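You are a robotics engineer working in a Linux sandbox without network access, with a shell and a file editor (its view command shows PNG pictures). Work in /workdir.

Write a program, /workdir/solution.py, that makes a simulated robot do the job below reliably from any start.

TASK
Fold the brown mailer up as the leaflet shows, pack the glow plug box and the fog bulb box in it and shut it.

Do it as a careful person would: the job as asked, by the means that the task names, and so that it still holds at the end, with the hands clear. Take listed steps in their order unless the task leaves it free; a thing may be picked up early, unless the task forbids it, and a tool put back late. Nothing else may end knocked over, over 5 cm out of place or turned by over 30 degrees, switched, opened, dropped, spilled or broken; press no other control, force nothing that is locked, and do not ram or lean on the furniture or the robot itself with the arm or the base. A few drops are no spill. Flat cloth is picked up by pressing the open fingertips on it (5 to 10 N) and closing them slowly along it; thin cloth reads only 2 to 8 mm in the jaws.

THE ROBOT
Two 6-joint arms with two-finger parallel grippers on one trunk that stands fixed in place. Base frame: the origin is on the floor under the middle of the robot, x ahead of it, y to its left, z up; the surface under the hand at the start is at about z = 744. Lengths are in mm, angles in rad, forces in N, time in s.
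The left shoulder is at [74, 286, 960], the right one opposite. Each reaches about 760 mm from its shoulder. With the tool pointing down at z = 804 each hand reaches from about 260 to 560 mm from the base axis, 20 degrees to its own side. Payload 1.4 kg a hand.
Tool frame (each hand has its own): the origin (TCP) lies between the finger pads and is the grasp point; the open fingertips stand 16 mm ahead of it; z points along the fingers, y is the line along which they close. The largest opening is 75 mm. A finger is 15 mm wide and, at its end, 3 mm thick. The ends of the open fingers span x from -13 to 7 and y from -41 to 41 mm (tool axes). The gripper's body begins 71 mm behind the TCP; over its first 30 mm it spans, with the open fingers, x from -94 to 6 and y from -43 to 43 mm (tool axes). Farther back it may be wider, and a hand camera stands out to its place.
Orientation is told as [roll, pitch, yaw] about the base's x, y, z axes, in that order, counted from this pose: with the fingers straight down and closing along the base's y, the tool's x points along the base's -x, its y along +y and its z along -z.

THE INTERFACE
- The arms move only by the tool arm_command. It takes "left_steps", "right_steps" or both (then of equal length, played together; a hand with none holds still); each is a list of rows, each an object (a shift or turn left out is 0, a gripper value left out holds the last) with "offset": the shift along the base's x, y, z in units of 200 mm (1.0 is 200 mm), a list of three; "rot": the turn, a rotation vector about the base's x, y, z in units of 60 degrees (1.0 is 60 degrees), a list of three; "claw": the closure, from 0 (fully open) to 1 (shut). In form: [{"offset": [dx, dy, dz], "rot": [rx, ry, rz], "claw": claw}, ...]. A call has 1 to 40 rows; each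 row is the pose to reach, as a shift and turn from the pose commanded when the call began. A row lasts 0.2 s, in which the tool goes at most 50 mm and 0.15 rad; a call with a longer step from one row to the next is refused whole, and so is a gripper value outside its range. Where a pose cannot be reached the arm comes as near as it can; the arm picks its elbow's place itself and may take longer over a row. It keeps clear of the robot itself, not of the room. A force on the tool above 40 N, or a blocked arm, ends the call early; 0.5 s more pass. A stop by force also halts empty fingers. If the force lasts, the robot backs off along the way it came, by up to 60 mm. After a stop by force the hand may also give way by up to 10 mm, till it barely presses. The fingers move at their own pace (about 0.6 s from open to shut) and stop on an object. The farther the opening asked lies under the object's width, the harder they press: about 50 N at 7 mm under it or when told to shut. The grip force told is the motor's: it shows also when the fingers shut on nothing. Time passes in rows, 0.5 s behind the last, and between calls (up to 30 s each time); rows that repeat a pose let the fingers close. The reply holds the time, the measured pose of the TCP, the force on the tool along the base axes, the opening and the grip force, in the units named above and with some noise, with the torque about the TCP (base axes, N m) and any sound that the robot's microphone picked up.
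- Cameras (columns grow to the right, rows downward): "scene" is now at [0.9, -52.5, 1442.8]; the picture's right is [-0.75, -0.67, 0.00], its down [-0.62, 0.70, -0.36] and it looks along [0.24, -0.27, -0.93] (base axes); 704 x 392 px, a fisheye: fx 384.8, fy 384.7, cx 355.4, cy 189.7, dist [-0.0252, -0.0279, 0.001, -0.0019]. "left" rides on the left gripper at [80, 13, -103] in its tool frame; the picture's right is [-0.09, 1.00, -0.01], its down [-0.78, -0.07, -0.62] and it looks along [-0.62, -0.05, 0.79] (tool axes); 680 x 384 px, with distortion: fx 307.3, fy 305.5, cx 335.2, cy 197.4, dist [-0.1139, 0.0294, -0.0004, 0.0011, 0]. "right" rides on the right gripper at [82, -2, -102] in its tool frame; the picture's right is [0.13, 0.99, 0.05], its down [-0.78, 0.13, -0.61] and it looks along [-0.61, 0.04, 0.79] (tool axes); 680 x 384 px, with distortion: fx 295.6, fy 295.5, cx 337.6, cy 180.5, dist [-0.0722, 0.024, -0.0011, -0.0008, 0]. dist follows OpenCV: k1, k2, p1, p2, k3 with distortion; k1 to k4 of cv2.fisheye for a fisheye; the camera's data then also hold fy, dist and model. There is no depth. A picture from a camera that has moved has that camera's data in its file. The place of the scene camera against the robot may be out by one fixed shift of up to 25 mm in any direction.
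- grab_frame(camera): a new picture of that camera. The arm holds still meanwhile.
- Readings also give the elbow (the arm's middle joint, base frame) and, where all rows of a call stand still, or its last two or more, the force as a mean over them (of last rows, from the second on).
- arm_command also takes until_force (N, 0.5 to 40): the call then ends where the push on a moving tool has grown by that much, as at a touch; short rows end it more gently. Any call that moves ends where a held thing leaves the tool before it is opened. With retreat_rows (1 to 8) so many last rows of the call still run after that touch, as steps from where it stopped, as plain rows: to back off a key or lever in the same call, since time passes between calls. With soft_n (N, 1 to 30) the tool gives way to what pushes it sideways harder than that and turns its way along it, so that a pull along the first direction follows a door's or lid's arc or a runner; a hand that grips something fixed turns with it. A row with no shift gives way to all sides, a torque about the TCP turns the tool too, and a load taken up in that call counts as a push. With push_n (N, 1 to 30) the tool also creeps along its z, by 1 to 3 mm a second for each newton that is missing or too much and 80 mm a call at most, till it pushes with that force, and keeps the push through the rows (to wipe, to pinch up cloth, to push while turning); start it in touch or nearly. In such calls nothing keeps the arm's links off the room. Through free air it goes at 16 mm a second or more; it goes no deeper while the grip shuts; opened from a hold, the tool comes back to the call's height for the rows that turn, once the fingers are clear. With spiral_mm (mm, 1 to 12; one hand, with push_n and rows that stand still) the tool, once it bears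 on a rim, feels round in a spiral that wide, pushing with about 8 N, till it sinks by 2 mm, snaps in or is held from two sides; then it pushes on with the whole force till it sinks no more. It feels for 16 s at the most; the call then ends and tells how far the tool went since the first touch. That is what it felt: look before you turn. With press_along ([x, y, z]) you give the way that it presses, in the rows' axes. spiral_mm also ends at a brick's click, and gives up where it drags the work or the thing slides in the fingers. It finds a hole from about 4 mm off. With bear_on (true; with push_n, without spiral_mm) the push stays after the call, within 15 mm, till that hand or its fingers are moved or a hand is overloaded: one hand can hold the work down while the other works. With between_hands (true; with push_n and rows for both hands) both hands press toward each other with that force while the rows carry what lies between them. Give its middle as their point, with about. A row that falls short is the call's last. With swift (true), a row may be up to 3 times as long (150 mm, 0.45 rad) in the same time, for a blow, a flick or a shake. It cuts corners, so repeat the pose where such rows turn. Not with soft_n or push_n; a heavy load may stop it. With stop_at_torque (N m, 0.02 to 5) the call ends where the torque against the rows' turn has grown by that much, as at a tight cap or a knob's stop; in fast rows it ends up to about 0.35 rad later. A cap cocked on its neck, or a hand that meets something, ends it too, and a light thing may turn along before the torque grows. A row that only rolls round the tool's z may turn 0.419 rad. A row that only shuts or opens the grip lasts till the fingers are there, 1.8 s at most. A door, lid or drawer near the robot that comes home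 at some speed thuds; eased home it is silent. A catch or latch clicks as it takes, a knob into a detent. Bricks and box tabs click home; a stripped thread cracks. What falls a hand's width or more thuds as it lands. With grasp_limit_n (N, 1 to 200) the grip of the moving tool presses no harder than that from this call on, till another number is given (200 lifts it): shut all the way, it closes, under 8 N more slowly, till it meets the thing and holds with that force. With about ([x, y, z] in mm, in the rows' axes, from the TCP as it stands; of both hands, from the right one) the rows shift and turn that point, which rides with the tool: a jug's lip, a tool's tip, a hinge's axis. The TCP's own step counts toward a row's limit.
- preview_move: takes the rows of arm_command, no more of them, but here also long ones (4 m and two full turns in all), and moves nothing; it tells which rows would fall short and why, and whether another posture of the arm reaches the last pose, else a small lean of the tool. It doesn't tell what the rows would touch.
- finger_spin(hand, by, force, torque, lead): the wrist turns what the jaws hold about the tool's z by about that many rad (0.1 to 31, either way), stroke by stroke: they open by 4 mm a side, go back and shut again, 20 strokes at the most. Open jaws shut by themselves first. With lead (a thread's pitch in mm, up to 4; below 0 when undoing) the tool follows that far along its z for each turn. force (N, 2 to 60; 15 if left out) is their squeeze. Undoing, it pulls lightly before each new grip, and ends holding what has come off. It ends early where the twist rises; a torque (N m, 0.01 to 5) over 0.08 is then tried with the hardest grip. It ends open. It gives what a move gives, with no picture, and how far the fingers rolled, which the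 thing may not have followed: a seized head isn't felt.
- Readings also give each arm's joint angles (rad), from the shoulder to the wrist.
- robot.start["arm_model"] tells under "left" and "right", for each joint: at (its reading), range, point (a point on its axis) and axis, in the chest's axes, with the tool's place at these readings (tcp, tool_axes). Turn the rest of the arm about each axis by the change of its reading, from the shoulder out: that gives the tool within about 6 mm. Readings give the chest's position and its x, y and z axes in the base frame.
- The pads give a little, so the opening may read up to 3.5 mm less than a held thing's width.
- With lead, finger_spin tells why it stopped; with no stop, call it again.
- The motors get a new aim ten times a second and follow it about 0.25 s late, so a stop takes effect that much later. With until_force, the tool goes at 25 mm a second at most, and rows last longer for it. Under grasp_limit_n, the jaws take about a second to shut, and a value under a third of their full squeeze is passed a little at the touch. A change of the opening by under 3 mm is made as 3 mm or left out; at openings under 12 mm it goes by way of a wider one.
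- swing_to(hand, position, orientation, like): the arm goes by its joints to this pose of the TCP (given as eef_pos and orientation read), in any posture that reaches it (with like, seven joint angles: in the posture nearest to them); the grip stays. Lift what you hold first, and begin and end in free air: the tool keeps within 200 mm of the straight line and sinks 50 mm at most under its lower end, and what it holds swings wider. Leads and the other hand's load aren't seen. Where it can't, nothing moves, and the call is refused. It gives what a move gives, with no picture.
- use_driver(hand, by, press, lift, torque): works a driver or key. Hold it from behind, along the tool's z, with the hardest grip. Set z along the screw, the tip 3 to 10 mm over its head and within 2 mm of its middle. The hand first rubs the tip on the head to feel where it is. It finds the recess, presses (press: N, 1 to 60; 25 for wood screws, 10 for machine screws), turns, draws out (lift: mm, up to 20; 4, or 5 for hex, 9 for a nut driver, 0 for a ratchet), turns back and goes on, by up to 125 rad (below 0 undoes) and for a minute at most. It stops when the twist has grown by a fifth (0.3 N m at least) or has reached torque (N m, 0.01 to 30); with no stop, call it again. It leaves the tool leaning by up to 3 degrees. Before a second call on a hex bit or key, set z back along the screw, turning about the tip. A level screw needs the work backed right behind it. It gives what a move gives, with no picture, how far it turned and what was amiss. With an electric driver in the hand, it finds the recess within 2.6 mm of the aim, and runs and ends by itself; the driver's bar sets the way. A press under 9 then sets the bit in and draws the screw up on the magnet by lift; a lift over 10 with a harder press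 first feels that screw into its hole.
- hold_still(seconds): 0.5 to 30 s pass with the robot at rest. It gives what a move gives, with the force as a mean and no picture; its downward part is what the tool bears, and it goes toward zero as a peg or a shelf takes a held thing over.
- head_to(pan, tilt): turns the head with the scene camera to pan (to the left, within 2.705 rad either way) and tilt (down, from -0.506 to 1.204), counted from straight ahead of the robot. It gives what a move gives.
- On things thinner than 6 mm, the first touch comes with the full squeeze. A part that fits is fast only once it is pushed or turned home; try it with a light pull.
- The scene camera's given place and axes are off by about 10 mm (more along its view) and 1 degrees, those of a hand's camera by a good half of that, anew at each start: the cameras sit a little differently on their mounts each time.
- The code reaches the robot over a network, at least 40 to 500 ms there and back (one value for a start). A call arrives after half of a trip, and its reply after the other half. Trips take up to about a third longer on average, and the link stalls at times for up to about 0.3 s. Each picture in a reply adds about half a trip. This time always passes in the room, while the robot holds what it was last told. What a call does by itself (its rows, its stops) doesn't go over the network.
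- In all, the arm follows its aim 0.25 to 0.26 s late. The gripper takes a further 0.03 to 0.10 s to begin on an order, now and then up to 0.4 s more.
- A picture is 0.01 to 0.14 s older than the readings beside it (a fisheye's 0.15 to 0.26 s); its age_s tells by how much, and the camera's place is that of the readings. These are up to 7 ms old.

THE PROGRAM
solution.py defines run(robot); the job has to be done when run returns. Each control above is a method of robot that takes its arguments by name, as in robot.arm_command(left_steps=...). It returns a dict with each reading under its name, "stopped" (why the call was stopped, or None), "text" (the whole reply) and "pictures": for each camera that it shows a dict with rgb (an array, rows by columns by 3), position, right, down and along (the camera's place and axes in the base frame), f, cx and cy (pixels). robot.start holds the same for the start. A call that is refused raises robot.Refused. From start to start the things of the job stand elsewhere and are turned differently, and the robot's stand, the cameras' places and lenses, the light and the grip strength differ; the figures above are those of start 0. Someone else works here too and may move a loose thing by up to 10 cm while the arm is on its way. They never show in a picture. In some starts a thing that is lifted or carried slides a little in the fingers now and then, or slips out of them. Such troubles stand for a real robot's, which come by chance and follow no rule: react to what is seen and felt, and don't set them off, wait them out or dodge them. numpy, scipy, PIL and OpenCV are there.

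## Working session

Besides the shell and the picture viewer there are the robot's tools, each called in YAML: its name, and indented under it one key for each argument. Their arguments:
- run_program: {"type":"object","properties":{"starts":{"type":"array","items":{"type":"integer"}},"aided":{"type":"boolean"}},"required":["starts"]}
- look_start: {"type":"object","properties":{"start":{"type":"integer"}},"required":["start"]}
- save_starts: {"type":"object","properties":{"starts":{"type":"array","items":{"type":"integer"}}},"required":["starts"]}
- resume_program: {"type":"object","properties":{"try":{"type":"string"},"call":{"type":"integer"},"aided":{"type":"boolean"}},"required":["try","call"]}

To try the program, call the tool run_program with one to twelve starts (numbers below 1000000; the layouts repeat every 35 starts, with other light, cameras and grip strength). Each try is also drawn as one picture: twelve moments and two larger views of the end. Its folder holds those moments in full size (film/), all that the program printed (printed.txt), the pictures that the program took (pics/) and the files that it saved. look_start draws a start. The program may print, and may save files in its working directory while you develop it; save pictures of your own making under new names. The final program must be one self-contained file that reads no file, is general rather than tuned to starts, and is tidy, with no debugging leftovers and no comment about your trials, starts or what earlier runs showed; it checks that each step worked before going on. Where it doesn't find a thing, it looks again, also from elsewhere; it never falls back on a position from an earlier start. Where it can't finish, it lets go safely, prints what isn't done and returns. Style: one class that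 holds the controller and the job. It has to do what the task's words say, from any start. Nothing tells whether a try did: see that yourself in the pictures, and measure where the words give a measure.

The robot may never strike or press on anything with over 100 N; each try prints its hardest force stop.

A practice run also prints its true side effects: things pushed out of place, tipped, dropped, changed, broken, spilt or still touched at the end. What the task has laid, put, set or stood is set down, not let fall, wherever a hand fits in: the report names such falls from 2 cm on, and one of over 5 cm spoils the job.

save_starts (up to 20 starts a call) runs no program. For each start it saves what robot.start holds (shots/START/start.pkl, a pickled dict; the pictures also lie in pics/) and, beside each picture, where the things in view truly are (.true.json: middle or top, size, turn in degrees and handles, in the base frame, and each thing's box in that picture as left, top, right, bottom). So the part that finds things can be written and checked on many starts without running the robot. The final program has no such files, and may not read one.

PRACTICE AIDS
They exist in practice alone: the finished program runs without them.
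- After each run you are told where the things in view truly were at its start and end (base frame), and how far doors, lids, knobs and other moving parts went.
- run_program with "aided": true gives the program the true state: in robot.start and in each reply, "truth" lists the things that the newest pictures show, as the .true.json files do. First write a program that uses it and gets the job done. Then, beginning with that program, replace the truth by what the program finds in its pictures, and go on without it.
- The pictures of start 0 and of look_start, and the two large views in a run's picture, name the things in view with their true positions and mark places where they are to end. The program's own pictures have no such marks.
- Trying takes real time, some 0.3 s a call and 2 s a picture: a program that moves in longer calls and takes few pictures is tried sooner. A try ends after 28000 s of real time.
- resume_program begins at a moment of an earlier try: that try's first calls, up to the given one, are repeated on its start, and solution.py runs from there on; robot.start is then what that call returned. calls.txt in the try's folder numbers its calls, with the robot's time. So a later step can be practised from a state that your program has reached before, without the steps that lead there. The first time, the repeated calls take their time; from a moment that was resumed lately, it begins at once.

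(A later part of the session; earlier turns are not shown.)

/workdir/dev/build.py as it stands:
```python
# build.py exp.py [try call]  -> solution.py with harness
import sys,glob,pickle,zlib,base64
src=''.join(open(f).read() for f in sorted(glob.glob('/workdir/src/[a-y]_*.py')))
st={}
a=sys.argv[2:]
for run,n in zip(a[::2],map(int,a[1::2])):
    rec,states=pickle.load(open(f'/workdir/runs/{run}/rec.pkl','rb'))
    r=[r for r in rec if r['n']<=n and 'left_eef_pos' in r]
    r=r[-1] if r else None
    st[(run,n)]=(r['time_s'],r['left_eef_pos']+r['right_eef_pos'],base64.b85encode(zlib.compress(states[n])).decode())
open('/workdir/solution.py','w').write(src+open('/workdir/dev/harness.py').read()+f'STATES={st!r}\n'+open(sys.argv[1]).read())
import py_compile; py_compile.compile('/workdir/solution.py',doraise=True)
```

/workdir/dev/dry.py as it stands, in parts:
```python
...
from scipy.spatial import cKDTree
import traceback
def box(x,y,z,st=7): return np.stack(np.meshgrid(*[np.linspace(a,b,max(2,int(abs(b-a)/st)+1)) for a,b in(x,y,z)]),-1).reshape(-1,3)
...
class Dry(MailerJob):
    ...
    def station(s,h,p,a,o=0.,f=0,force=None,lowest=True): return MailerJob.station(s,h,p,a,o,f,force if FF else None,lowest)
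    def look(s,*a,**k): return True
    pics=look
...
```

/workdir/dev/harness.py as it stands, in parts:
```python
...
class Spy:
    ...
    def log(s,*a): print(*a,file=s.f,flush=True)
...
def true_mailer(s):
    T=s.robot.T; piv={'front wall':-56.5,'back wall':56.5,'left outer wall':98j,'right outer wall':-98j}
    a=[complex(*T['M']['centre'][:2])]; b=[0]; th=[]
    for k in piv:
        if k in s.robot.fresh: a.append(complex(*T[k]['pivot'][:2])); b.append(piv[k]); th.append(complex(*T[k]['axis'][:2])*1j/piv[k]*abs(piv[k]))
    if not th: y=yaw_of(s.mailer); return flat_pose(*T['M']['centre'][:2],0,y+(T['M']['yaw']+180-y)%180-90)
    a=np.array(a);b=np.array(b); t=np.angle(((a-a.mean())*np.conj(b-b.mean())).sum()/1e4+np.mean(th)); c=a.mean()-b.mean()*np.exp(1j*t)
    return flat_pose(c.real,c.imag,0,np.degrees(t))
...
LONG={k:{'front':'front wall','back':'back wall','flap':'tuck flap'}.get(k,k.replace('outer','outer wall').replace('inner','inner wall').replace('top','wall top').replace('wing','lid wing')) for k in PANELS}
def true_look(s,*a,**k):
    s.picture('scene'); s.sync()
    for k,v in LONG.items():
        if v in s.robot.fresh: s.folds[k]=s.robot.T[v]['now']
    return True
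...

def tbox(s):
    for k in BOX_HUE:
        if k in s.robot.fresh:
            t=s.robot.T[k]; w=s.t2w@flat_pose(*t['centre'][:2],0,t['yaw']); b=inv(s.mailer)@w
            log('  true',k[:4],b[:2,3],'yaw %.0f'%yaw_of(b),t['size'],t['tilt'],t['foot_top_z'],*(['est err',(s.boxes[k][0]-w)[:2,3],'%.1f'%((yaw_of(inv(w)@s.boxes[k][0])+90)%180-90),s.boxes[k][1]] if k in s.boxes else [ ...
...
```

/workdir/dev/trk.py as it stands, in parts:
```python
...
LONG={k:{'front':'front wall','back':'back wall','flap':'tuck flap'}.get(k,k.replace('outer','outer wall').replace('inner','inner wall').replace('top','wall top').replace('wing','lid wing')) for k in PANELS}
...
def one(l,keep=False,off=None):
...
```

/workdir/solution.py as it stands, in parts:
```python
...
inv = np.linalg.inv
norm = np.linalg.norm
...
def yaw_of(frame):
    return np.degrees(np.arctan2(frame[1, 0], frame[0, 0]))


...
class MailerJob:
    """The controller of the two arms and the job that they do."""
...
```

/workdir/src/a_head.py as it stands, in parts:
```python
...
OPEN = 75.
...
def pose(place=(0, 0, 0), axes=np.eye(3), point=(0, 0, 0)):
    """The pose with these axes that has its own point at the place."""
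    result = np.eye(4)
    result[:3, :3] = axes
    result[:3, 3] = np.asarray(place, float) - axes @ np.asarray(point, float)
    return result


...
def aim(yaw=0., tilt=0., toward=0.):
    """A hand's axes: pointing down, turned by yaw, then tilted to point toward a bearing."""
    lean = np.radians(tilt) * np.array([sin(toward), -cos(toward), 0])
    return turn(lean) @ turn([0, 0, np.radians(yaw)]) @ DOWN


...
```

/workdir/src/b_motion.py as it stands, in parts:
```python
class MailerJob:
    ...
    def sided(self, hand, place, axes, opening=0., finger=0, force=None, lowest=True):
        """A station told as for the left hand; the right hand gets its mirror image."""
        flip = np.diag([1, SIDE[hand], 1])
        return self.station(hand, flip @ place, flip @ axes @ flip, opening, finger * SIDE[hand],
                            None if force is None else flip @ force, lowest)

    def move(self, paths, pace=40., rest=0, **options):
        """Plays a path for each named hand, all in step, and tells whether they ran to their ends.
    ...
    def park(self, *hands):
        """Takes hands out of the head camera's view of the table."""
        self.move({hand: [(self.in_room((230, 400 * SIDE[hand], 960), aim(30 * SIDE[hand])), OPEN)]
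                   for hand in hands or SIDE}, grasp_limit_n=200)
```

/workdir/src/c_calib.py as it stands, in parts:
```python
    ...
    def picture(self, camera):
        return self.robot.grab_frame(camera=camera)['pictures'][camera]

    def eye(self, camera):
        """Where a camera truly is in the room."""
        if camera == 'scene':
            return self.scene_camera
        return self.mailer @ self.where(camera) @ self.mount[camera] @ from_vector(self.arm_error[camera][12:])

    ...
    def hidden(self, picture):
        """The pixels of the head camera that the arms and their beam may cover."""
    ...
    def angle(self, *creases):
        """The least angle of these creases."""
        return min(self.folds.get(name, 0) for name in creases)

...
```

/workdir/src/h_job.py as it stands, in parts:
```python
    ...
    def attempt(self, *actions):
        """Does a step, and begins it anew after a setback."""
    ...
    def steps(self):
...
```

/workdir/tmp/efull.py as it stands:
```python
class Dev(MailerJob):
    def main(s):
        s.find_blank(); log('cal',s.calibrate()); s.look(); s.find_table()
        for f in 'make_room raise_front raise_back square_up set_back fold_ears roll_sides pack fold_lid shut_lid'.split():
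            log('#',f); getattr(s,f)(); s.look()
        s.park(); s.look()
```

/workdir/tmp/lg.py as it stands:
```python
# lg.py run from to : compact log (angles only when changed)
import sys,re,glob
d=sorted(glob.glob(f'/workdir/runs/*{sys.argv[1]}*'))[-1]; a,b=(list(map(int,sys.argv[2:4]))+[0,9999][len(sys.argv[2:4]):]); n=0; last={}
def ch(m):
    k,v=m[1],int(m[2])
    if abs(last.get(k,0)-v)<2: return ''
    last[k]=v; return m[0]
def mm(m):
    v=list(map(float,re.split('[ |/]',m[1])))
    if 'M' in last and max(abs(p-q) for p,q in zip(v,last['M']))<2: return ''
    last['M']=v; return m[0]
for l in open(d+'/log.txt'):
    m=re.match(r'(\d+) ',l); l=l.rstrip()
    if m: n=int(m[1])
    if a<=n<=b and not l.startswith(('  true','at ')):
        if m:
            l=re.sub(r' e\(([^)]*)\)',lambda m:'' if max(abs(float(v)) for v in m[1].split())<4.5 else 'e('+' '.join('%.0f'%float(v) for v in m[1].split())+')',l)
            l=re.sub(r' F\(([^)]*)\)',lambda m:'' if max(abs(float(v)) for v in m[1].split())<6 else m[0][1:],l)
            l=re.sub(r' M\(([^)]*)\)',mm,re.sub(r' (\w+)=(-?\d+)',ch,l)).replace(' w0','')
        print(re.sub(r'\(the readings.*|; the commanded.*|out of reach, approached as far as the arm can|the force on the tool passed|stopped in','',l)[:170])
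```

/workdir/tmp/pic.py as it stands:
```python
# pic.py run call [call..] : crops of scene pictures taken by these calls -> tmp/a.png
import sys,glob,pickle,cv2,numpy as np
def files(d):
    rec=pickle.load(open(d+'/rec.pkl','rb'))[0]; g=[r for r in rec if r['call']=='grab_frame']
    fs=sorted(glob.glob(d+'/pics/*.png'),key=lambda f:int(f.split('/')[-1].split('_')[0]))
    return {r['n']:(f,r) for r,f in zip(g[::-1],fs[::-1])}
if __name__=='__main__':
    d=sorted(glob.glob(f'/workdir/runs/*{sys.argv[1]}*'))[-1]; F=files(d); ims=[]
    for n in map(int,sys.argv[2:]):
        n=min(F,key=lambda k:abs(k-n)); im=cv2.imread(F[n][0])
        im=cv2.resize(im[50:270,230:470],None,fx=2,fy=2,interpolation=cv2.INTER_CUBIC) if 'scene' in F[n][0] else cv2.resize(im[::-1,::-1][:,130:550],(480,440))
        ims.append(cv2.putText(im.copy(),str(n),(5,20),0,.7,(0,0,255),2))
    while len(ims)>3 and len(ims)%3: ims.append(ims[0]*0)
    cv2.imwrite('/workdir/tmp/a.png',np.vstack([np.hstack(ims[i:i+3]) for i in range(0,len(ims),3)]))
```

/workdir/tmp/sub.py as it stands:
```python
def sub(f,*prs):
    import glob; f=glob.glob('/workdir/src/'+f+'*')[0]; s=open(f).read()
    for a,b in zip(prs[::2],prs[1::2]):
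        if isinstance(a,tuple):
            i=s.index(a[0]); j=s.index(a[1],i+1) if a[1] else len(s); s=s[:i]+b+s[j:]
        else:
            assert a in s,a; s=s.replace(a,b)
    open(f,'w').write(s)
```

```bash
cd /workdir && python3 - <<'E'
import sys; sys.path[:0]=['dev']
from trk import *
for l in L:
    if re.search('078.*shut|07[679].*(shut|-)',l['run']+l['stage']):
        e,c,u,t,j,p,r=one(l,True); a=l['after']['folds']; b=l['before']['folds']
        if 'flap' in j.folds: print(l['run'],l['n'],'prior %.0f %.0f true %.0f %.0f est %.0f %.0f u%.3f'%(b['lid'],b['flap'],a['lid'],a['flap'],j.folds['lid'],j.folds['flap'],u))
E
python3 - <<'E'
s=open('/workdir/dev/harness.py').read()
i=s.index("def true_look"); j=s.index("def tbox")
s=s[:i]+'''real_look=MailerJob.look
def logged_look(s,**k):
    try: real_look(s,**k)
    finally:
        T=s.robot.T; o='%d look (%.0f %.0f|%.0f) u%.2f'%(s.robot.n,*s.mailer[:2,3],yaw_of(s.mailer),s.unlike)
        if 'M' in s.robot.fresh and hasattr(s,'t2w'):
            d=inv(s.t2w@true_mailer(s))@s.mailer; e=[(n,s.angle(n)-T[v]['now']) for n,v in LONG.items() if v in s.robot.fresh]
            if norm(d[:2,3])>3 or abs(yaw_of(d))>1.5: o+=' ERR(%.0f %.0f|%.0f)'%(*d[:2,3],yaw_of(d))
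            o+=''.join(' ERR %s:%.0f'%x for x in e if abs(x[1])>7)
        last=getattr(s,'logged',{}); s.logged=dict(s.folds)
        log(o,*['%s:%.0f'%(''.join(w[0] for w in n.split()) if ' ' in n else n,v) for n,v in s.folds.items() if abs(v-last.get(n,0))>2.5 and n not in s.locked])
MailerJob.look=logged_look
real_survey=MailerJob.survey
def survey(s):
    r=real_survey(s)
    if 'M' in s.robot.fresh: s.t2w=s.mailer@inv(true_mailer(s))
    return r
MailerJob.survey=survey
def go(s,a=0,b=99):
    for i,(name,acts) in list(enumerate(s.steps().items()))[a:b]:
        log('#',i,name,'@',s.robot.n); s.attempt(*acts)
MailerJob.go=go

'''+s[j:]
open('/workdir/dev/harness.py','w').write(s)
E
printf 'class Dev(MailerJob):\n    def main(s): s.go()\n' > tmp/efull.py; python3 dev/build.py tmp/efull.py; python3 -m pyflakes solution.py 2>&1 | head; sed -i 's/    def look(s,\*a,\*\*k): return True/    def look(s,*a,**k): return True\n    def require_card(s,*a): pass\n    def workplace(s,*a): return s.mailer\n    locked={}; clicks=0/; s/^import traceback/import traceback\ndef require(*a): pass/' dev/dry.py; tail -12 dev/dry.py
```

```text
076_start34 332 prior 73 110 true 91 90 est 73 110 u0.000
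076_start34 336 prior 91 90 true 91 88 est 81 89 u0.000
077_start34 335 prior 73 110 true 91 88 est 72 110 u0.000
077_start34 339 prior 91 88 true 91 88 est 92 81 u0.000
078_start36 324 prior 90 90 true 90 72 est 9 73 u0.000
078_start46 308 prior 90 90 true 90 90 est 6 81 u0.000
078_start46 310 prior 90 90 true 90 74 est 6 74 u0.000
078_start49 316 prior 90 90 true 90 73 est 4 70 u0.000
078_start62 336 prior 90 90 true 90 90 est 4 70 u0.000
078_start67 309 prior 90 90 true 90 90 est 3 71 u0.023
079_start46 312 prior 90 90 true 91 88 est 92 90 u0.000
079_start46 314 prior 91 88 true 91 88 est 92 88 u0.000
python3.13: No module named pyflakes
                for h in SIDE:
                    for part,pts in W[h].items():
                        d,j=tree.query(pts,distance_upper_bound=15)
                        if d.min()<15 and (part,names[j[d.argmin()]])!=('finger','front'): note(f'{h[0]}.{part}~{names[j[d.argmin()]]}',d.min(),10,k)
                        note(f'{h[0]}.{part}~beam',norm(np.maximum(0,np.maximum(pts-[156,360,920],[-100,-360,860]-pts)),axis=1).min(),30,k)
                        note(f'{h[0]}.{part}~table',pts[:,2].min()-748,12,k)
            if bad: print('FF'*FF,i,name,'; '.join(f'{k} {v:.0f}@{r}/{n}' for k,(v,r) in bad.items()))
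if __name__=='__main__':
  for X in map(float,sys.argv[1].split(',')):
    print('X',X)
    for FF in (0,1):
        s=Dry(X,float(sys.argv[2]),eval(sys.argv[3])); exec(sys.argv[4]); s.report()
```

```bash
cd /workdir && tail -8 runs/076_start34/log.txt | cut -c1-200; python3 tmp/pic.py 076_start34 332 336
```

```text
327 l(-8 12 133) e(3.7 -3.5 6.2) F(-3 1 4) w0 r(23 -10 114) e(13.9 2.4 -1.0) F(8 1 0) w0 M(3 4 -2|-2/0) B=92 F=90 liw=101 llw=104 lwt=78 L=16 rbe=90 riw=95 rlw=96 row=90 rwt=84 T=117
328 l(-31 9 95) e(-7.1 0.3 -6.5) F(-4 2 0) w0 r(-1 -13 92) e(11.8 5.0 3.9) F(5 1 3) w0 M(7 -1 -2|-6/0) B=92 F=90 liw=101 llw=104 lwt=78 L=50 rbe=90 riw=95 rlw=96 row=90 rwt=84 T=117
329 l(-41 8 75) e(-7.8 1.8 -7.7) F(-1 -0 0) w0 r(-8 -14 72) e(9.7 6.3 6.3) F(3 -1 4) w0 M(6 -1 -2|-6/0) B=92 F=90 liw=101 llw=103 lwt=78 L=70 rbe=90 riw=95 rlw=96 row=90 rwt=84 T=115
330 l(-91 8 100) e(1.2 -1.1 0.2) F(1 -2 -1) w0 r(-10 -16 62) e(4.5 5.8 7.1) F(1 0 4) w0 M(1 -4 -2|-6/0) B=92 F=90 llw=103 lwt=78 L=78 rbe=90 rfe=90 riw=95 rlw=96 row=90 rwt=84 T=99
331 r(-8 -29 33) e(1.9 17.0 20.6) F(1 -1 15) w0 M(1 -4 -2|-6/0) B=91 F=89 llw=103 lwt=78 L=91 rbe=90 rfe=90 riw=95 rlw=96 row=90 rwt=84 T=90
333 r(-7 -8 118) e(1.3 0.1 -1.6) F(-1 0 -2) w0 M(4 2 -2|-1/0) B=91 F=89 llw=103 lwt=78 L=52 rbe=90 rfe=90 riw=95 rlw=96 row=90 rwt=84 T=88
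335 l(-265 372 216) e(0.5 0.4 -0.7) F(-1 0 -1) w75 r(-160 -421 216) e(0.4 0.6 -1.5) F(-0 0 -2) w75 M(4 2 -2|-1/0) liw=101 llw=103 lwt=78 rfe=90 riw=95 rlw=96 row=90 rwt=84 T=88
t= 810.0
```

View /workdir/tmp/a.png

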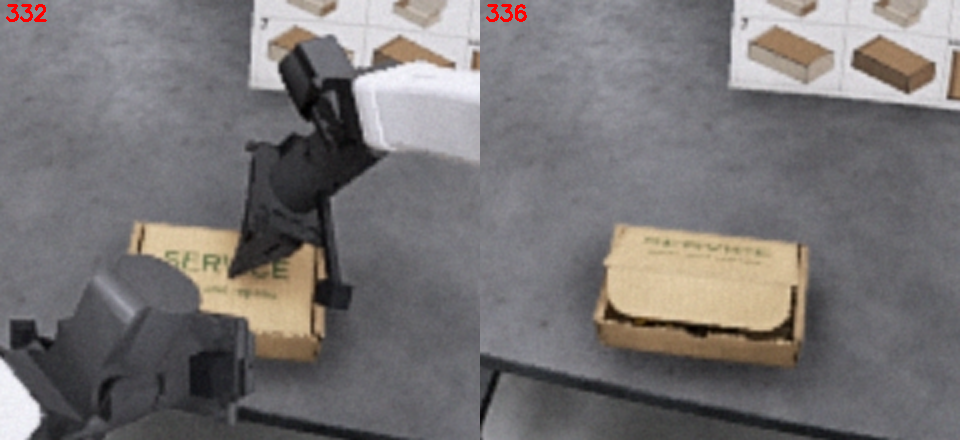

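```bash
cd /workdir/tmp && cat > ed.py <<'E'
from sub import sub
sub('c_',
'def look(self, **held):',"def look(self, by='scene', **held):",
"picture, level, fixed = self.picture('scene'),","picture, level, fixed = self.picture(by),",
"pose((0, 0, -level)) @ self.scene_camera","pose((0, 0, -level)) @ self.eye(by)",
"        known = np.float32(((card > .95) | ~self.hidden(picture)) & ((card < .05) | ~self.backdrop))\n",
"""        known = np.ones_like(card)
        if by == 'scene':
            known *= ((card > .95) | ~self.hidden(picture)) & ((card < .05) | ~self.backdrop)
""")
sub('g_',
'''        self.park()
        self.look()
''','''        self.park()
        self.look()
        self.move({'left': [self.sided('left', (0, 170, 140), aim(-90, 10, -90), OPEN)]}, rest=1)
        self.look('left')     # a lid that stands ajar only shows from the side
        self.park()
''')
E
python3 ed.py; cd ..; python3 dev/dry.py 365 32 "{}" "log=print;s.raise_front();s.raise_back()" | cut -c1-220; python3 dev/dry.py 425 0 "{'front':87,'back':90,'lid':-8,'left outer':52,'left top':36,'left inner':63,'right outer':40,**{f'{h} {w} ear':90 for h in SIDE for w in ('front','back')}}" "log=print;s.roll_side('left')" | cut -c1-220;  python3 dev/dry.py 425 0 "{'front':89,'back':91,'lid':0,'flap':68,'left wing':104,'right wing':95,**{f'{h} {w}':a for h in SIDE for w,a in ROLLED.items()}}" "log=print;s.shut_lid()" | cut -c1-220; python3 dev/build.py tmp/efull.py
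```

```text
X 365.0
X 425.0
 1 stand_side l.finger~left wing 4@6/18
 2 roll_side l.finger~left inner 3@11/12
 3 roll_side l.finger~left inner 1@4/11; l.finger~left front ear 1@8/11
X 425.0
 1 square_wing l.finger~flap 1@6/15
 3 shut_lid l room 2@6/13
 5 shut_lid l.finger~flap 1@12/24
 7 shut_lid l.finger~flap 1@0/13; l.body~flap 1@2/13; l.finger~lid 1@6/13; l.body~lid 6@6/13
FF 3 shut_lid l room 2@6/13
```

run_program:
  starts: [70,72,73,74,76,78]
  aided: true

```text
start 70: the program ran to its end; ended at 880 s after 332 calls; force stops 0; side effects: none; picture: runs/080_start70/film.png
truly, at the start (base frame, mm): brown mailer middle [440.0, -80.0, 746.0], turned -43.0 degrees; glow plug box middle [275.0, -486.0, 757.0], turned -98.0 degrees; brown mailer inside top [443.0, -77.0, 747.0], turned -43.0 degrees; fog bulb box middle [416.0, 191.0, 758.0], turned 78.0 degrees; brown mailer left inner wall middle [307.0, 46.0, 746.0], turned to 0.0 degrees (shut 90.0, open 0.0); brown mailer left wall top middle [328.0, 26.0, 746.0], turned to 0.0 degrees (shut 90.0, open 0.0); brown mailer left outer wall middle [350.0, 5.0, 746.0], turned to -0.0 degrees (shut 90.0, open 0.0); brown mailer left front ear middle [297.0, -58.0, 746.0], turned to -0.0 degrees (shut 90.0, open 0.0); brown mailer front wall middle [384.0, -141.0, 746.0], turned to 0.0 degrees (shut 90.0, open 0.0); brown mailer left back ear middle [410.0, 61.0, 746.0], turned to 0.0 degrees (shut 90.0, open 0.0); brown mailer right front ear middle [471.0, -222.0, 746.0], turned to -0.0 degrees (shut 90.0, open 0.0); brown mailer left lid wing middle [477.0, 113.0, 746.0], turned to 0.0 degrees (shut 90.0, open 0.0); brown mailer right outer wall middle [531.0, -166.0, 746.0],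 turned to -0.0 degrees (shut 90.0, open 0.0); brown mailer back wall middle [498.0, -20.0, 746.0], turned to -0.0 degrees (shut 90.0, open 0.0); brown mailer right wall top middle [553.0, -187.0, 746.0], turned to 0.0 degrees (shut 90.0, open 0.0); brown mailer right inner wall middle [574.0, -207.0, 746.0], turned to 0.0 degrees (shut 90.0, open 0.0)
truly, at the end (base frame, mm): brown mailer middle [435.0, 2.0, 746.0], turned -90.0 degrees; brown mailer inside top [439.0, 2.0, 747.0], turned -90.0 degrees; fog bulb box middle [439.0, 47.0, 761.0], turned 180.0 degrees; brown mailer left wall top middle [434.0, 97.0, 799.0], turned to 80.5 degrees (shut 90.0, open 0.0); brown mailer left outer wall middle [434.0, 100.0, 772.0], turned to 89.6 degrees (shut 90.0, open 0.0); brown mailer left lid wing middle [434.0, 89.0, 777.0], turned to 88.8 degrees (shut 90.0, open 0.0); brown mailer left inner wall middle [435.0, 93.0, 774.0], turned to 98.6 degrees (shut 90.0, open 0.0); brown mailer left front ear middle [402.0, 97.0, 771.0], turned to 89.5 degrees (shut 90.0, open 0.0); brown mailer lid middle [435.0, 2.0, 796.0], turned to 91.0 degrees (shut 90.0, open 0.0); brown mailer front wall middle [378.0, 2.0, 772.0], turned to 89.0 degrees (shut 90.0, open 0.0); brown mailer back wall middle [491.0, 2.0, 772.0], turned to 91.4 degrees (shut 90.0, open 0.0); brown mailer right wall top middle [436.0, -93.0, 798.0], turned to 94.9 degrees (shut 90.0, open 0.0); brown mailer right lid wing middle [436.0, -86.0, 777.0], turned to 87.5 degrees (shut 90.0, open 0.0); brown mailer right outer wall middle [436.0, -97.0, 772.0], turned to 89.5 degrees (shut 90.0, open 0.0)
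truly, parts that move: brown mailer left inner wall turns from 90 (shut) to 0 (open) degrees: 0 at the start, 0 to 109.7 on the way, 98.6 at the end; brown mailer left wall top turns from 90 (shut) to 0 (open) degrees: 0 at the start, 0 to 98.5 on the way, 80.5 at the end; brown mailer left outer wall turns from 90 (shut) to 0 (open) degrees: -0 at the start, -0 to 90.6 on the way, 89.6 at the end; brown mailer left front ear turns from 90 (shut) to 0 (open) degrees: -0 at the start, -0 to 172 on the way, 89.5 at the end; brown mailer front wall turns from 90 (shut) to 0 (open) degrees: 0 at the start, 0 to 89.5 on the way, 89 at the end; brown mailer left back ear turns from 90 (shut) to 0 (open) degrees: 0 at the start, -1.3 to 172 on the way, 89.5 at the end; brown mailer right front ear turns from 90 (shut) to 0 (open) degrees: -0 at the start, -0 to 172 on the way, 89.5 at the end; brown mailer left lid wing turns from 90 (shut) to 0 (open) degrees: 0 at the start, 0 to 172 on the way, 88.8 at the end

start 72: the program ran to its end; ended at 983 s after 342 calls; force stops 0; side effects: none; picture: runs/080_start72/film.png
truly, at the start (base frame, mm): brown mailer middle [477.0, 58.0, 750.0], turned -82.0 degrees; glow plug box middle [550.0, -215.0, 761.0], turned -134.0 degrees; brown mailer inside top [481.0, 58.0, 751.0], turned -82.0 degrees; fog bulb box middle [429.0, 381.0, 761.0], turned -113.0 degrees; brown mailer left front ear middle [379.0, 165.0, 750.0], turned to -0.0 degrees (shut 90.0, open 0.0); brown mailer front wall middle [395.0, 46.0, 750.0], turned to 0.0 degrees (shut 90.0, open 0.0); brown mailer left outer wall middle [459.0, 182.0, 750.0], turned to -0.0 degrees (shut 90.0, open 0.0); brown mailer left wall top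 middle [455.0, 211.0, 750.0], turned to 0.0 degrees (shut 90.0, open 0.0); brown mailer left inner wall middle [451.0, 240.0, 750.0], turned to 0.0 degrees (shut 90.0, open 0.0); brown mailer left back ear middle [541.0, 188.0, 750.0], turned to 0.0 degrees (shut 90.0, open 0.0); brown mailer right front ear middle [413.0, -72.0, 750.0], turned to -0.0 degrees (shut 90.0, open 0.0); brown mailer back wall middle [559.0, 70.0, 750.0], turned to -0.0 degrees (shut 90.0, open 0.0); brown mailer right outer wall middle [494.0, -66.0, 750.0], turned to -0.0 degrees (shut 90.0, open 0.0); brown mailer right wall top middle [498.0, -95.0, 750.0], turned to 0.0 degrees (shut 90.0, open 0.0); brown mailer left lid wing middle [626.0, 186.0, 750.0], turned to 0.0 degrees (shut 90.0, open 0.0); brown mailer right back ear middle [574.0, -49.0, 750.0], turned to 0.0 degrees (shut 90.0, open 0.0)
truly, at the end (base frame, mm): brown mailer middle [435.0, -2.0, 750.0], turned -88.0 degrees; brown mailer inside top [439.0, -2.0, 751.0], turned -88.0 degrees; fog bulb box middle [433.0, 52.0, 764.0], turned -177.0 degrees; brown mailer left wall top middle [431.0, 93.0, 803.0], turned to 81.0 degrees (shut 90.0, open 0.0); brown mailer left outer wall middle [431.0, 96.0, 776.0], turned to 89.5 degrees (shut 90.0, open 0.0); brown mailer left lid wing middle [432.0, 85.0, 781.0], turned to 88.8 degrees (shut 90.0, open 0.0); brown mailer left inner wall middle [432.0, 89.0, 778.0], turned to 98.1 degrees (shut 90.0, open 0.0); brown mailer lid middle [435.0, -2.0, 800.0], turned to 91.0 degrees (shut 90.0, open 0.0); brown mailer back wall middle [491.0, 0.0, 776.0], turned to 91.4 degrees (shut 90.0, open 0.0); brown mailer tuck flap middle [381.0, -4.0, 775.0], turned to 88.5 degrees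 (shut 90.0, open 0.0); brown mailer front wall middle [378.0, -4.0, 776.0], turned to 89.0 degrees (shut 90.0, open 0.0); brown mailer right lid wing middle [438.0, -87.0, 781.0], turned to 96.3 degrees (shut 90.0, open 0.0); brown mailer right wall top middle [438.0, -98.0, 803.0], turned to 84.4 degrees (shut 90.0, open 0.0); brown mailer right inner wall middle [438.0, -94.0, 777.0], turned to 94.8 degrees (shut 90.0, open 0.0); brown mailer right back ear middle [470.0, -96.0, 774.0], turned to 89.5 degrees (shut 90.0, open 0.0); brown mailer right outer wall middle [439.0, -101.0, 776.0], turned to 89.5 degrees (shut 90.0, open 0.0)
truly, parts that move: brown mailer left front ear turns from 90 (shut) to 0 (open) degrees: -0 at the start, -0 to 172 on the way, 89.5 at the end; brown mailer front wall turns from 90 (shut) to 0 (open) degrees: 0 at the start, 0 to 89.5 on the way, 89 at the end; brown mailer left outer wall turns from 90 (shut) to 0 (open) degrees: -0 at the start, -0 to 90.6 on the way, 89.5 at the end; brown mailer left wall top turns from 90 (shut) to 0 (open) degrees: 0 at the start, 0 to 95.7 on the way, 81 at the end; brown mailer left inner wall turns from 90 (shut) to 0 (open) degrees: 0 at the start, 0 to 111.5 on the way, 98.1 at the end; brown mailer left back ear turns from 90 (shut) to 0 (open) degrees: 0 at the start, -1.3 to 172 on the way, 89.5 at the end; brown mailer right front ear turns from 90 (shut) to 0 (open) degrees: -0 at the start, -0 to 172 on the way, 89.5 at the end; brown mailer back wall turns from 90 (shut) to 0 (open) degrees: -0 at the start, -0.5 to 91.4 on the way, 91.4 at the end

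start 73: the program ran to its end; ended at 870 s after 332 calls; force stops 0; side effects: none; picture: runs/080_start73/film.png
truly, at the start (base frame, mm): brown mailer middle [441.0, -128.0, 742.0], turned -98.0 degrees; glow plug box middle [361.0, 242.0, 752.0], turned 27.0 degrees; brown mailer inside top [445.0, -128.0, 743.0], turned -98.0 degrees; fog bulb box middle [452.0, -389.0, 755.0], turned -133.0 degrees; brown mailer left front ear middle [376.0, 2.0, 742.0], turned to -0.0 degrees (shut 90.0, open 0.0); brown mailer right front ear middle [344.0, -235.0, 742.0], turned to -0.0 degrees (shut 90.0, open 0.0); brown mailer right wall top middle [420.0, -281.0, 742.0], turned to 0.0 degrees (shut 90.0, open 0.0); brown mailer right inner wall middle [416.0, -310.0, 742.0], turned to 0.0 degrees (shut 90.0, open 0.0); brown mailer right outer wall middle [424.0, -252.0, 742.0], turned to -0.0 degrees (shut 90.0, open 0.0); brown mailer front wall middle [359.0, -117.0, 742.0], turned to 0.0 degrees (shut 90.0, open 0.0); brown mailer left outer wall middle [458.0, -4.0, 742.0], turned to -0.0 degrees (shut 90.0, open 0.0); brown mailer left wall top middle [462.0, 26.0, 742.0], turned to 0.0 degrees (shut 90.0, open 0.0); brown mailer left inner wall middle [466.0, 55.0, 742.0], turned to 0.0 degrees (shut 90.0, open 0.0); brown mailer right back ear middle [506.0, -257.0, 742.0], turned to 0.0 degrees (shut 90.0, open 0.0); brown mailer back wall middle [524.0, -139.0, 742.0], turned to -0.0 degrees (shut 90.0, open 0.0); brown mailer left back ear middle [538.0, -20.0, 742.0], turned to 0.0 degrees (shut 90.0, open 0.0)
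truly, at the end (base frame, mm): brown mailer middle [420.0, 0.0, 742.0], turned -91.0 degrees; glow plug box middle [423.0, 25.0, 755.0], turned -92.0 degrees; brown mailer inside top [424.0, 0.0, 743.0], turned -91.0 degrees; fog bulb box middle [420.0, -48.0, 758.0], turned 178.0 degrees; brown mailer left wall top middle [423.0, 95.0, 795.0], turned to 83.6 degrees (shut 90.0, open 0.0); brown mailer left outer wall middle [423.0, 98.0, 769.0], turned to 89.5 degrees (shut 90.0, open 0.0); brown mailer left lid wing middle [422.0, 87.0, 773.0], turned to 88.8 degrees (shut 90.0, open 0.0); brown mailer left inner wall middle [423.0, 91.0, 770.0], turned to 95.6 degrees (shut 90.0, open 0.0); brown mailer lid middle [421.0, 0.0, 792.0], turned to 91.0 degrees (shut 90.0, open 0.0); brown mailer back wall middle [476.0, -2.0, 768.0], turned to 91.4 degrees (shut 90.0, open 0.0); brown mailer tuck flap middle [367.0, 1.0, 767.0], turned to 88.6 degrees (shut 90.0, open 0.0); brown mailer front wall middle [364.0, 1.0, 768.0], turned to 89.0 degrees (shut 90.0, open 0.0); brown mailer right wall top middle [418.0, -96.0, 795.0], turned to 94.9 degrees (shut 90.0, open 0.0); brown mailer right lid wing middle [418.0, -88.0, 773.0], turned to 87.5 degrees (shut 90.0, open 0.0); brown mailer right inner wall middle [418.0, -92.0, 768.0], turned to 85.5 degrees (shut 90.0, open 0.0); brown mailer right outer wall middle [418.0, -99.0, 769.0], turned to 89.5 degrees (shut 90.0, open 0.0)
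truly, parts that move: brown mailer left front ear turns from 90 (shut) to 0 (open) degrees: -0 at the start, -0 to 172 on the way, 89.5 at the end; brown mailer right front ear turns from 90 (shut) to 0 (open) degrees: -0 at the start, -0 to 172 on the way, 89.5 at the end; brown mailer right wall top turns from 90 (shut) to 0 (open) degrees: 0 at the start, 0 to 98.6 on the way, 94.9 at the end; brown mailer right inner wall turns from 90 (shut) to 0 (open) degrees: 0 at the start, 0 to 110.9 on the way, 85.5 at the end; brown mailer right outer wall turns from 90 (shut) to 0 (open) degrees: -0 at the start, -0.1 to 90.5 on the way, 89.5 at the end; brown mailer front wall turns from 90 (shut) to 0 (open) degrees: 0 at the start, 0 to 89.5 on the way, 89 at the end; brown mailer left outer wall turns from 90 (shut) to 0 (open) degrees: -0 at the start, -0 to 90.5 on the way, 89.5 at the end; brown mailer left wall top turns from 90 (shut) to 0 (open) degrees: 0 at the start, 0 to 98.9 on the way, 83.6 at the end

start 74: the program ran to its end; ended at 942 s after 357 calls; force stops 0; side effects: none; picture: runs/080_start74/film.png
truly, at the start (base frame, mm): brown mailer middle [480.0, -11.0, 735.0], turned -140.0 degrees; glow plug box middle [597.0, 233.0, 747.0], turned -138.0 degrees; brown mailer inside top [482.0, -14.0, 736.0], turned -140.0 degrees; fog bulb box middle [406.0, -289.0, 747.0], turned -134.0 degrees; brown mailer right inner wall middle [339.0, -130.0, 735.0], turned to 0.0 degrees (shut 90.0, open 0.0); brown mailer right lid wing middle [506.0, -206.0, 735.0], turned to 0.0 degrees (shut 90.0, open 0.0); brown mailer right back ear middle [441.0, -150.0, 735.0], turned to 0.0 degrees (shut 90.0, open 0.0); brown mailer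 right wall top middle [361.0, -111.0, 735.0], turned to 0.0 degrees (shut 90.0, open 0.0)
truly, at the end (base frame, mm): brown mailer middle [444.0, -5.0, 735.0], turned -89.0 degrees; glow plug box middle [446.0, 13.0, 750.0], turned 91.0 degrees; brown mailer inside top [448.0, -5.0, 736.0], turned -89.0 degrees; fog bulb box middle [444.0, -58.0, 750.0], turned -179.0 degrees; brown mailer left wall top middle [443.0, 90.0, 788.0], turned to 85.3 degrees (shut 90.0, open 0.0); brown mailer left outer wall middle [442.0, 94.0, 762.0], turned to 89.5 degrees (shut 90.0, open 0.0); brown mailer left lid wing middle [443.0, 82.0, 766.0], turned to 88.8 degrees (shut 90.0, open 0.0); brown mailer left inner wall middle [443.0, 86.0, 763.0], turned to 93.9 degrees (shut 90.0, open 0.0); brown mailer left front ear middle [410.0, 90.0, 761.0], turned to 89.5 degrees (shut 90.0, open 0.0); brown mailer lid middle [444.0, -5.0, 786.0], turned to 91.3 degrees (shut 90.0, open 0.0); brown mailer tuck flap middle [390.0, -5.0, 760.0], turned to 88.2 degrees (shut 90.0, open 0.0); brown mailer back wall middle [499.0, -4.0, 762.0], turned to 91.1 degrees (shut 90.0, open 0.0); brown mailer front wall middle [387.0, -6.0, 761.0], turned to 89.2 degrees (shut 90.0, open 0.0); brown mailer right wall top middle [445.0, -100.0, 789.0], turned to 81.1 degrees (shut 90.0, open 0.0); brown mailer right lid wing middle [444.0, -92.0, 766.0], turned to 88.8 degrees (shut 90.0, open 0.0); brown mailer right inner wall middle [444.0, -96.0, 763.0], turned to 98.0 degrees (shut 90.0, open 0.0)
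truly, parts that move: brown mailer right inner wall turns from 90 (shut) to 0 (open) degrees: 0 at the start, 0 to 109.4 on the way, 98 at the end; brown mailer right lid wing turns from 90 (shut) to 0 (open) degrees: 0 at the start, -0.5 to 172 on the way, 88.8 at the end; brown mailer right back ear turns from 90 (shut) to 0 (open) degrees: 0 at the start, -3.9 to 172 on the way, 89.5 at the end; brown mailer right wall top turns from 90 (shut) to 0 (open) degrees: 0 at the start, 0 to 98.2 on the way, 81.1 at the end; brown mailer right outer wall turns from 90 (shut) to 0 (open) degrees: -0 at the start, -0.1 to 90.6 on the way, 89.5 at the end; brown mailer front wall turns from 90 (shut) to 0 (open) degrees: 0 at the start, -0.1 to 89.5 on the way, 89.2 at the end; brown mailer right front ear turns from 90 (shut) to 0 (open) degrees: -0 at the start, -0 to 172 on the way, 89.5 at the end; brown mailer left front ear turns from 90 (shut) to 0 (open) degrees: -0 at the start, -18.2 to 172 on the way, 89.5 at the end

start 76: the program ran to its end; ended at 866 s after 343 calls; force stops 0; side effects: none; picture: runs/080_start76/film.png
truly, at the start (base frame, mm): brown mailer middle [442.0, 80.0, 747.0], turned -27.0 degrees; glow plug box middle [469.0, -201.0, 758.0], turned 140.0 degrees; brown mailer inside top [444.0, 83.0, 749.0], turned -27.0 degrees; fog bulb box middle [303.0, 317.0, 759.0], turned 77.0 degrees; brown mailer left back ear middle [372.0, 206.0, 747.0], turned to 0.0 degrees (shut 90.0, open 0.0); brown mailer left wall top middle [304.0, 149.0, 747.0], turned to 0.0 degrees (shut 90.0, open 0.0); brown mailer left inner wall middle [278.0, 162.0, 747.0], turned to 0.0 degrees (shut 90.0, open 0.0); brown mailer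 left outer wall middle [330.0, 136.0, 747.0], turned to -0.0 degrees (shut 90.0, open 0.0); brown mailer left lid wing middle [422.0, 276.0, 747.0], turned to 0.0 degrees (shut 90.0, open 0.0); brown mailer left front ear middle [298.0, 60.0, 747.0], turned to -0.0 degrees (shut 90.0, open 0.0); brown mailer back wall middle [479.0, 154.0, 747.0], turned to -0.0 degrees (shut 90.0, open 0.0); brown mailer lid middle [516.0, 227.0, 747.0], turned to -0.0 degrees (shut 90.0, open 0.0); brown mailer front wall middle [405.0, 6.0, 747.0], turned to 0.0 degrees (shut 90.0, open 0.0); brown mailer tuck flap middle [551.0, 296.0, 747.0], turned to -0.0 degrees (shut 90.0, open 0.0); brown mailer right front ear middle [512.0, -47.0, 747.0], turned to -0.0 degrees (shut 90.0, open 0.0); brown mailer right back ear middle [586.0, 99.0, 747.0], turned to 0.0 degrees (shut 90.0, open 0.0)
truly, at the end (base frame, mm): brown mailer middle [429.0, 2.0, 747.0], turned -87.0 degrees; brown mailer inside top [433.0, 2.0, 749.0], turned -87.0 degrees; fog bulb box middle [431.0, 49.0, 762.0], turned 2.0 degrees; brown mailer left wall top middle [425.0, 97.0, 801.0], turned to 81.4 degrees (shut 90.0, open 0.0); brown mailer left outer wall middle [425.0, 100.0, 774.0], turned to 89.5 degrees (shut 90.0, open 0.0); brown mailer left lid wing middle [425.0, 89.0, 779.0], turned to 88.8 degrees (shut 90.0, open 0.0); brown mailer left inner wall middle [425.0, 93.0, 775.0], turned to 97.8 degrees (shut 90.0, open 0.0); brown mailer left front ear middle [393.0, 95.0, 773.0], turned to 89.5 degrees (shut 90.0, open 0.0); brown mailer lid middle [430.0, 2.0, 798.0], turned to 91.1 degrees (shut 90.0, open 0.0); brown mailer back wall middle [485.0, 4.0, 774.0], turned to 91.3 degrees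 (shut 90.0, open 0.0); brown mailer tuck flap middle [375.0, -1.0, 773.0], turned to 88.5 degrees (shut 90.0, open 0.0); brown mailer front wall middle [372.0, -1.0, 774.0], turned to 89.1 degrees (shut 90.0, open 0.0); brown mailer right lid wing middle [433.0, -84.0, 779.0], turned to 94.5 degrees (shut 90.0, open 0.0); brown mailer right wall top middle [433.0, -93.0, 801.0], turned to 83.3 degrees (shut 90.0, open 0.0); brown mailer right inner wall middle [433.0, -90.0, 775.0], turned to 95.9 degrees (shut 90.0, open 0.0); brown mailer right back ear middle [465.0, -92.0, 772.0], turned to 89.5 degrees (shut 90.0, open 0.0)
truly, parts that move: brown mailer left back ear turns from 90 (shut) to 0 (open) degrees: 0 at the start, -1.3 to 172 on the way, 89.5 at the end; brown mailer left wall top turns from 90 (shut) to 0 (open) degrees: 0 at the start, -0.1 to 97 on the way, 81.4 at the end; brown mailer left inner wall turns from 90 (shut) to 0 (open) degrees: 0 at the start, 0 to 110.7 on the way, 97.8 at the end; brown mailer left outer wall turns from 90 (shut) to 0 (open) degrees: -0 at the start, -0.6 to 90.6 on the way, 89.5 at the end; brown mailer left lid wing turns from 90 (shut) to 0 (open) degrees: 0 at the start, 0 to 172 on the way, 88.8 at the end; brown mailer left front ear turns from 90 (shut) to 0 (open) degrees: -0 at the start, -0 to 172 on the way, 89.5 at the end; brown mailer back wall turns from 90 (shut) to 0 (open) degrees: -0 at the start, -0.6 to 91.5 on the way, 91.3 at the end; brown mailer lid turns from 90 (shut) to 0 (open) degrees: -0 at the start, -7.8 to 91.1 on the way, 91.1 at the end

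start 78: the program ran to its end; ended at 745 s after 291 calls; force stops 0; side effects: none; picture: runs/080_start78/film.png
truly, at the start (base frame, mm): brown mailer middle [452.0, -93.0, 745.0], turned -38.0 degrees; glow plug box middle [510.0, 354.0, 756.0], turned -24.0 degrees; brown mailer inside top [454.0, -89.0, 747.0], turned -38.0 degrees; fog bulb box middle [373.0, -400.0, 757.0], turned 175.0 degrees; brown mailer front wall middle [400.0, -157.0, 745.0], turned to 0.0 degrees (shut 90.0, open 0.0); brown mailer left front ear middle [307.0, -82.0, 745.0], turned to -0.0 degrees (shut 90.0, open 0.0); brown mailer right front ear middle [495.0, -231.0, 745.0], turned to -0.0 degrees (shut 90.0, open 0.0); brown mailer left outer wall middle [354.0, -15.0, 745.0], turned to -0.0 degrees (shut 90.0, open 0.0); brown mailer left wall top middle [330.0, 4.0, 745.0], turned to 0.0 degrees (shut 90.0, open 0.0); brown mailer right outer wall middle [550.0, -170.0, 745.0], turned to -0.0 degrees (shut 90.0, open 0.0); brown mailer left inner wall middle [307.0, 22.0, 745.0], turned to 0.0 degrees (shut 90.0, open 0.0); brown mailer right wall top middle [573.0, -189.0, 745.0], turned to 0.0 degrees (shut 90.0, open 0.0); brown mailer back wall middle [503.0, -27.0, 745.0], turned to -0.0 degrees (shut 90.0, open 0.0); brown mailer right inner wall middle [596.0, -207.0, 745.0], turned to 0.0 degrees (shut 90.0, open 0.0); brown mailer left back ear middle [409.0, 46.0, 745.0], turned to 0.0 degrees (shut 90.0, open 0.0); brown mailer right back ear middle [596.0, -103.0, 745.0], turned to 0.0 degrees (shut 90.0, open 0.0)
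truly, at the end (base frame, mm): brown mailer middle [467.0, -4.0, 745.0], turned -96.0 degrees; glow plug box middle [408.0, 392.0, 756.0], turned -1.0 degrees; brown mailer inside top [471.0, -4.0, 747.0], turned -96.0 degrees; fog bulb box middle [373.0, -400.0, 757.0], turned 175.0 degrees; brown mailer right inner wall middle [449.0, -172.0, 795.0], turned to 1.0 degrees (shut 90.0, open 0.0); brown mailer right wall top middle [451.0, -148.0, 777.0], turned to 0.9 degrees (shut 90.0, open 0.0); brown mailer right front ear middle [404.0, -93.0, 780.0], turned to 90.2 degrees (shut 90.0, open 0.0); brown mailer left front ear middle [424.0, 98.0, 780.0], turned to 84.8 degrees (shut 90.0, open 0.0); brown mailer right outer wall middle [454.0, -124.0, 760.0], turned to 34.5 degrees (shut 90.0, open 0.0); brown mailer left inner wall middle [478.0, 105.0, 805.0], turned to 62.7 degrees (shut 90.0, open 0.0); brown mailer left outer wall middle [479.0, 111.0, 766.0], turned to 50.4 degrees (shut 90.0, open 0.0); brown mailer right lid wing middle [552.0, -120.0, 846.0], turned to 0.0 degrees (shut 90.0, open 0.0); brown mailer right back ear middle [497.0, -103.0, 777.0], turned to 89.8 degrees (shut 90.0, open 0.0)
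truly, parts that move: brown mailer front wall turns from 90 (shut) to 0 (open) degrees: 0 at the start, 0 to 87.2 on the way, 50.4 at the end; brown mailer left front ear turns from 90 (shut) to 0 (open) degrees: -0 at the start, -0 to 172 on the way, 84.8 at the end; brown mailer right front ear turns from 90 (shut) to 0 (open) degrees: -0 at the start, -0 to 172 on the way, 90.2 at the end; brown mailer left outer wall turns from 90 (shut) to 0 (open) degrees: -0 at the start, -0 to 90.6 on the way, 50.4 at the end; brown mailer left wall top turns from 90 (shut) to 0 (open) degrees: 0 at the start, 0 to 78.5 on the way, 38 at the end; brown mailer right outer wall turns from 90 (shut) to 0 (open) degrees: -0 at the start, -0.1 to 84.7 on the way, 34.5 at the end; brown mailer left inner wall turns from 90 (shut) to 0 (open) degrees: 0 at the start, 0 to 114.7 on the way, 62.7 at the end; brown mailer right wall top turns from 90 (shut) to 0 (open) degrees: 0 at the start, -0.1 to 5.9 on the way, 0.9 at the end
Setback: the tabs of the left wall do not click home.
Setback: the mailer has moved.
Setback: the mailer has moved.
Setback: the mailer has moved.
Setback: the mailer has moved.
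```

```bash
cd /workdir; grep -h '^#' runs/080_start78/log.txt | tail -3; n=$(grep '^# 7' runs/080_start78/log.txt | awk '{print $NF}'); python3 tmp/lg.py 080_start78 $n $((n+55)) | cut -c1-150; for s in 70 72 73 74 76 78; do echo == $s; grep -E 'ERR|!!' runs/080_start$s/log.txt | grep -v heard | sed -E 's/look \([^)]*\)//; s/ [a-z]+:-?[0-9]+( [a-z]+:-?[0-9]+)*$//' | cut -c1-60 | tr '\n' ';'; echo; done
```

```text
# 5 fold the left ears in @ 129
# 6 fold the right ears in @ 156
# 7 roll the left wall @ 183
183 look (432 2|1) u0.00 front:49 ro:42
# 7 roll the left wall @ 183
184 look (432 2|1) u0.00
185 l(-100 61 63) w46 M(7 3 1|0/0) B=63 F=50 lbe=90 lfe=91 low=36 L=3 rfe=91 row=39
186 l(-71 61 24) w2 F=55
187 l(-57 61 27) w2 M(7 1 1|1/0) F=87 rbe=90
188 l(-57 61 27)e(5 -2 2)F(2 -1 6) w2 M(14 3 2|1/0)
189 look (432 0|2) u0.00 front:87
190 r(165 -63 140) M(7 3 2|-1/0)
191 r(125 -63 161) B=80 L=5
192 r(125 -153 162)e(-1 -1 -6)
193 look (432 1|1) u0.00 back:84
194 r(5 -95 56) w28
195 r(5 -95 19) w28
196 r(7 -96 19) w28
197 r(7 -96 19) w3 M(6 1 1|-0/0) rbe=93 rfe=93
198 r(-33 -109 -18)e(32 13 21)F(-5 -3 25) w3 B=92 rfe=91 row=37
199 r(-10 -100 -4)e(12 5 10)F(-4 -2 16) w2
200 look (432 -1|1) u0.00 back:95
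201 l(-60 61 96) w32 M(6 3 1|-0/0)
202 l(-96 293 150) w32
203 l(2 63 173)
204 l(26 63 177) M(13 4 1|-3/0) L=-9
205 l(26 163 177)
206 look (439 -1|-2) u0.00 back:91 lid:-8 lbe:88
207 l(-8 182 29) M(5 4 1|-0/0)
208 l(-8 100 94) liw=2 low=89 lwt=3
209 l(-10 84 31) w38 liw=55 lwt=76
210 l(-7 95 10) w8 liw=111 lwt=69
211 r(-7 -212 127) w28 M(4 -1 2|-0/0) F=85
212 l(-23 108 -3)e(19 -29 11)F(-2 5 21) w13 M(9 -18 1|-0/0) liw=102 lwt=78 row=33
213 l(-7 95 10) w8 M(6 5 2|-0/0) B=83 F=83 liw=108 lwt=73
214 l(-23 108 -3)e(17 -31 9)F(1 7 20) w12 M(11 -20 1|-0/0) liw=103 low=91 lwt=78
215 l(-7 95 10) w8 M(9 4 2|-1/0) liw=109 lwt=71
216 l(-23 108 -3)e(16 -32 9)F(-2 8 21) w11 M(16 -20 1|-0/0) liw=105 lwt=75
217 l(-7 95 10) w8 M(11 4 2|-1/0) liw=110 lwt=70
218 l(-23 108 -3)e(16 -32 8)F(-0 9 22) w11 M(17 -20 1|-0/0) liw=108 lwt=72 row=35
219 l(-7 95 10) w9 M(13 3 2|-0/0) liw=115 lwt=65
220 l(-7 83 98) w75 M(12 -3 1|1/0) B=78 F=50 lfe=85 liw=63 low=52 lwt=37 L=-7
221 l(-119 287 150) w75 rbe=90
SETBACK the tabs of the left wall do not click home
223 l(-222 394 218) w75
224 r(-195 -406 218) w75
225 look (446 -7|-2) u0.00 front:48 back:79 lo:52 ro:37 lt:35 li:61
226 l(-101 61 63) w47 M(5 2 1|1/0)
227 l(-71 61 24) w2 M(6 0 2|1/0) B=76 F=55
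228 l(-57 61 27)e(15 -3 8)F(-4 0 9) w2 M(22 -5 5|-0/4) F=79
229 l(-57 61 27)e(20 -6 6) w2 M(28 -8 5|-2/3)
230 look (450 -12|-1) u0.00 ERR front:8 front:87 back:76
SETBACK the mailer has moved
232 l(-75 101 115) w34 M(9 6 1|-4/0) F=50
233 l(-230 406 218) w73
234 r(-211 -394 218) w75
235 look (453 -8|-5) u0.00 front:48
236 r(-101 -61 63) w46 M(6 3 1|0/0)
237 r(-71 -61 24) w2 M(5 5 2|-1/0) B=74 F=55
238 r(-57 -61 27) w2 M(5 7 2|0/0) F=86
== 70
88  u0.00 ERR right front;183  u0.00 ERR(-4 -1|0);184  u0.00 ERR(-3 -1|0);331  u0.00 ERR right top:-11 ERR right;
== 72
101  u0.00 ERR right front;283 r(2 -21 14) e(15.3 10.7 10.1) F(1 -1 2) w46 M(-5 3 3|-0/;284 r(18 -10 24) e(2.1 0.9 1.0) F(0 -1 0) w52 M(-4 3 3|1/1) ;
== 73
89  u0.00 ERR right front;185  u0.00 ERR(-3 0|0);186  u0.00 ERR(-3 0|0);201  u0.00 ERR(-1 4|0);331  u0.00 ERR right top:-11 ERR right;
== 74
110  u0.00 ERR right front;
== 76
101  u0.00 ERR right front;172  u0.00 ERR left back;177  u0.00 ERR left back;187  u0.00 ERR left back;198  u0.00 ERR(-3 1|0);199  u0.00 ERR(-3 1|0);214  u0.00 ERR(-2 4|-0);
== 78
88  u0.00 ERR right front;230  u0.00 ERR;249  u0.00 ERR;268  u0.00 ERR;287  u0.00 ERR front:8 ERR left;
```

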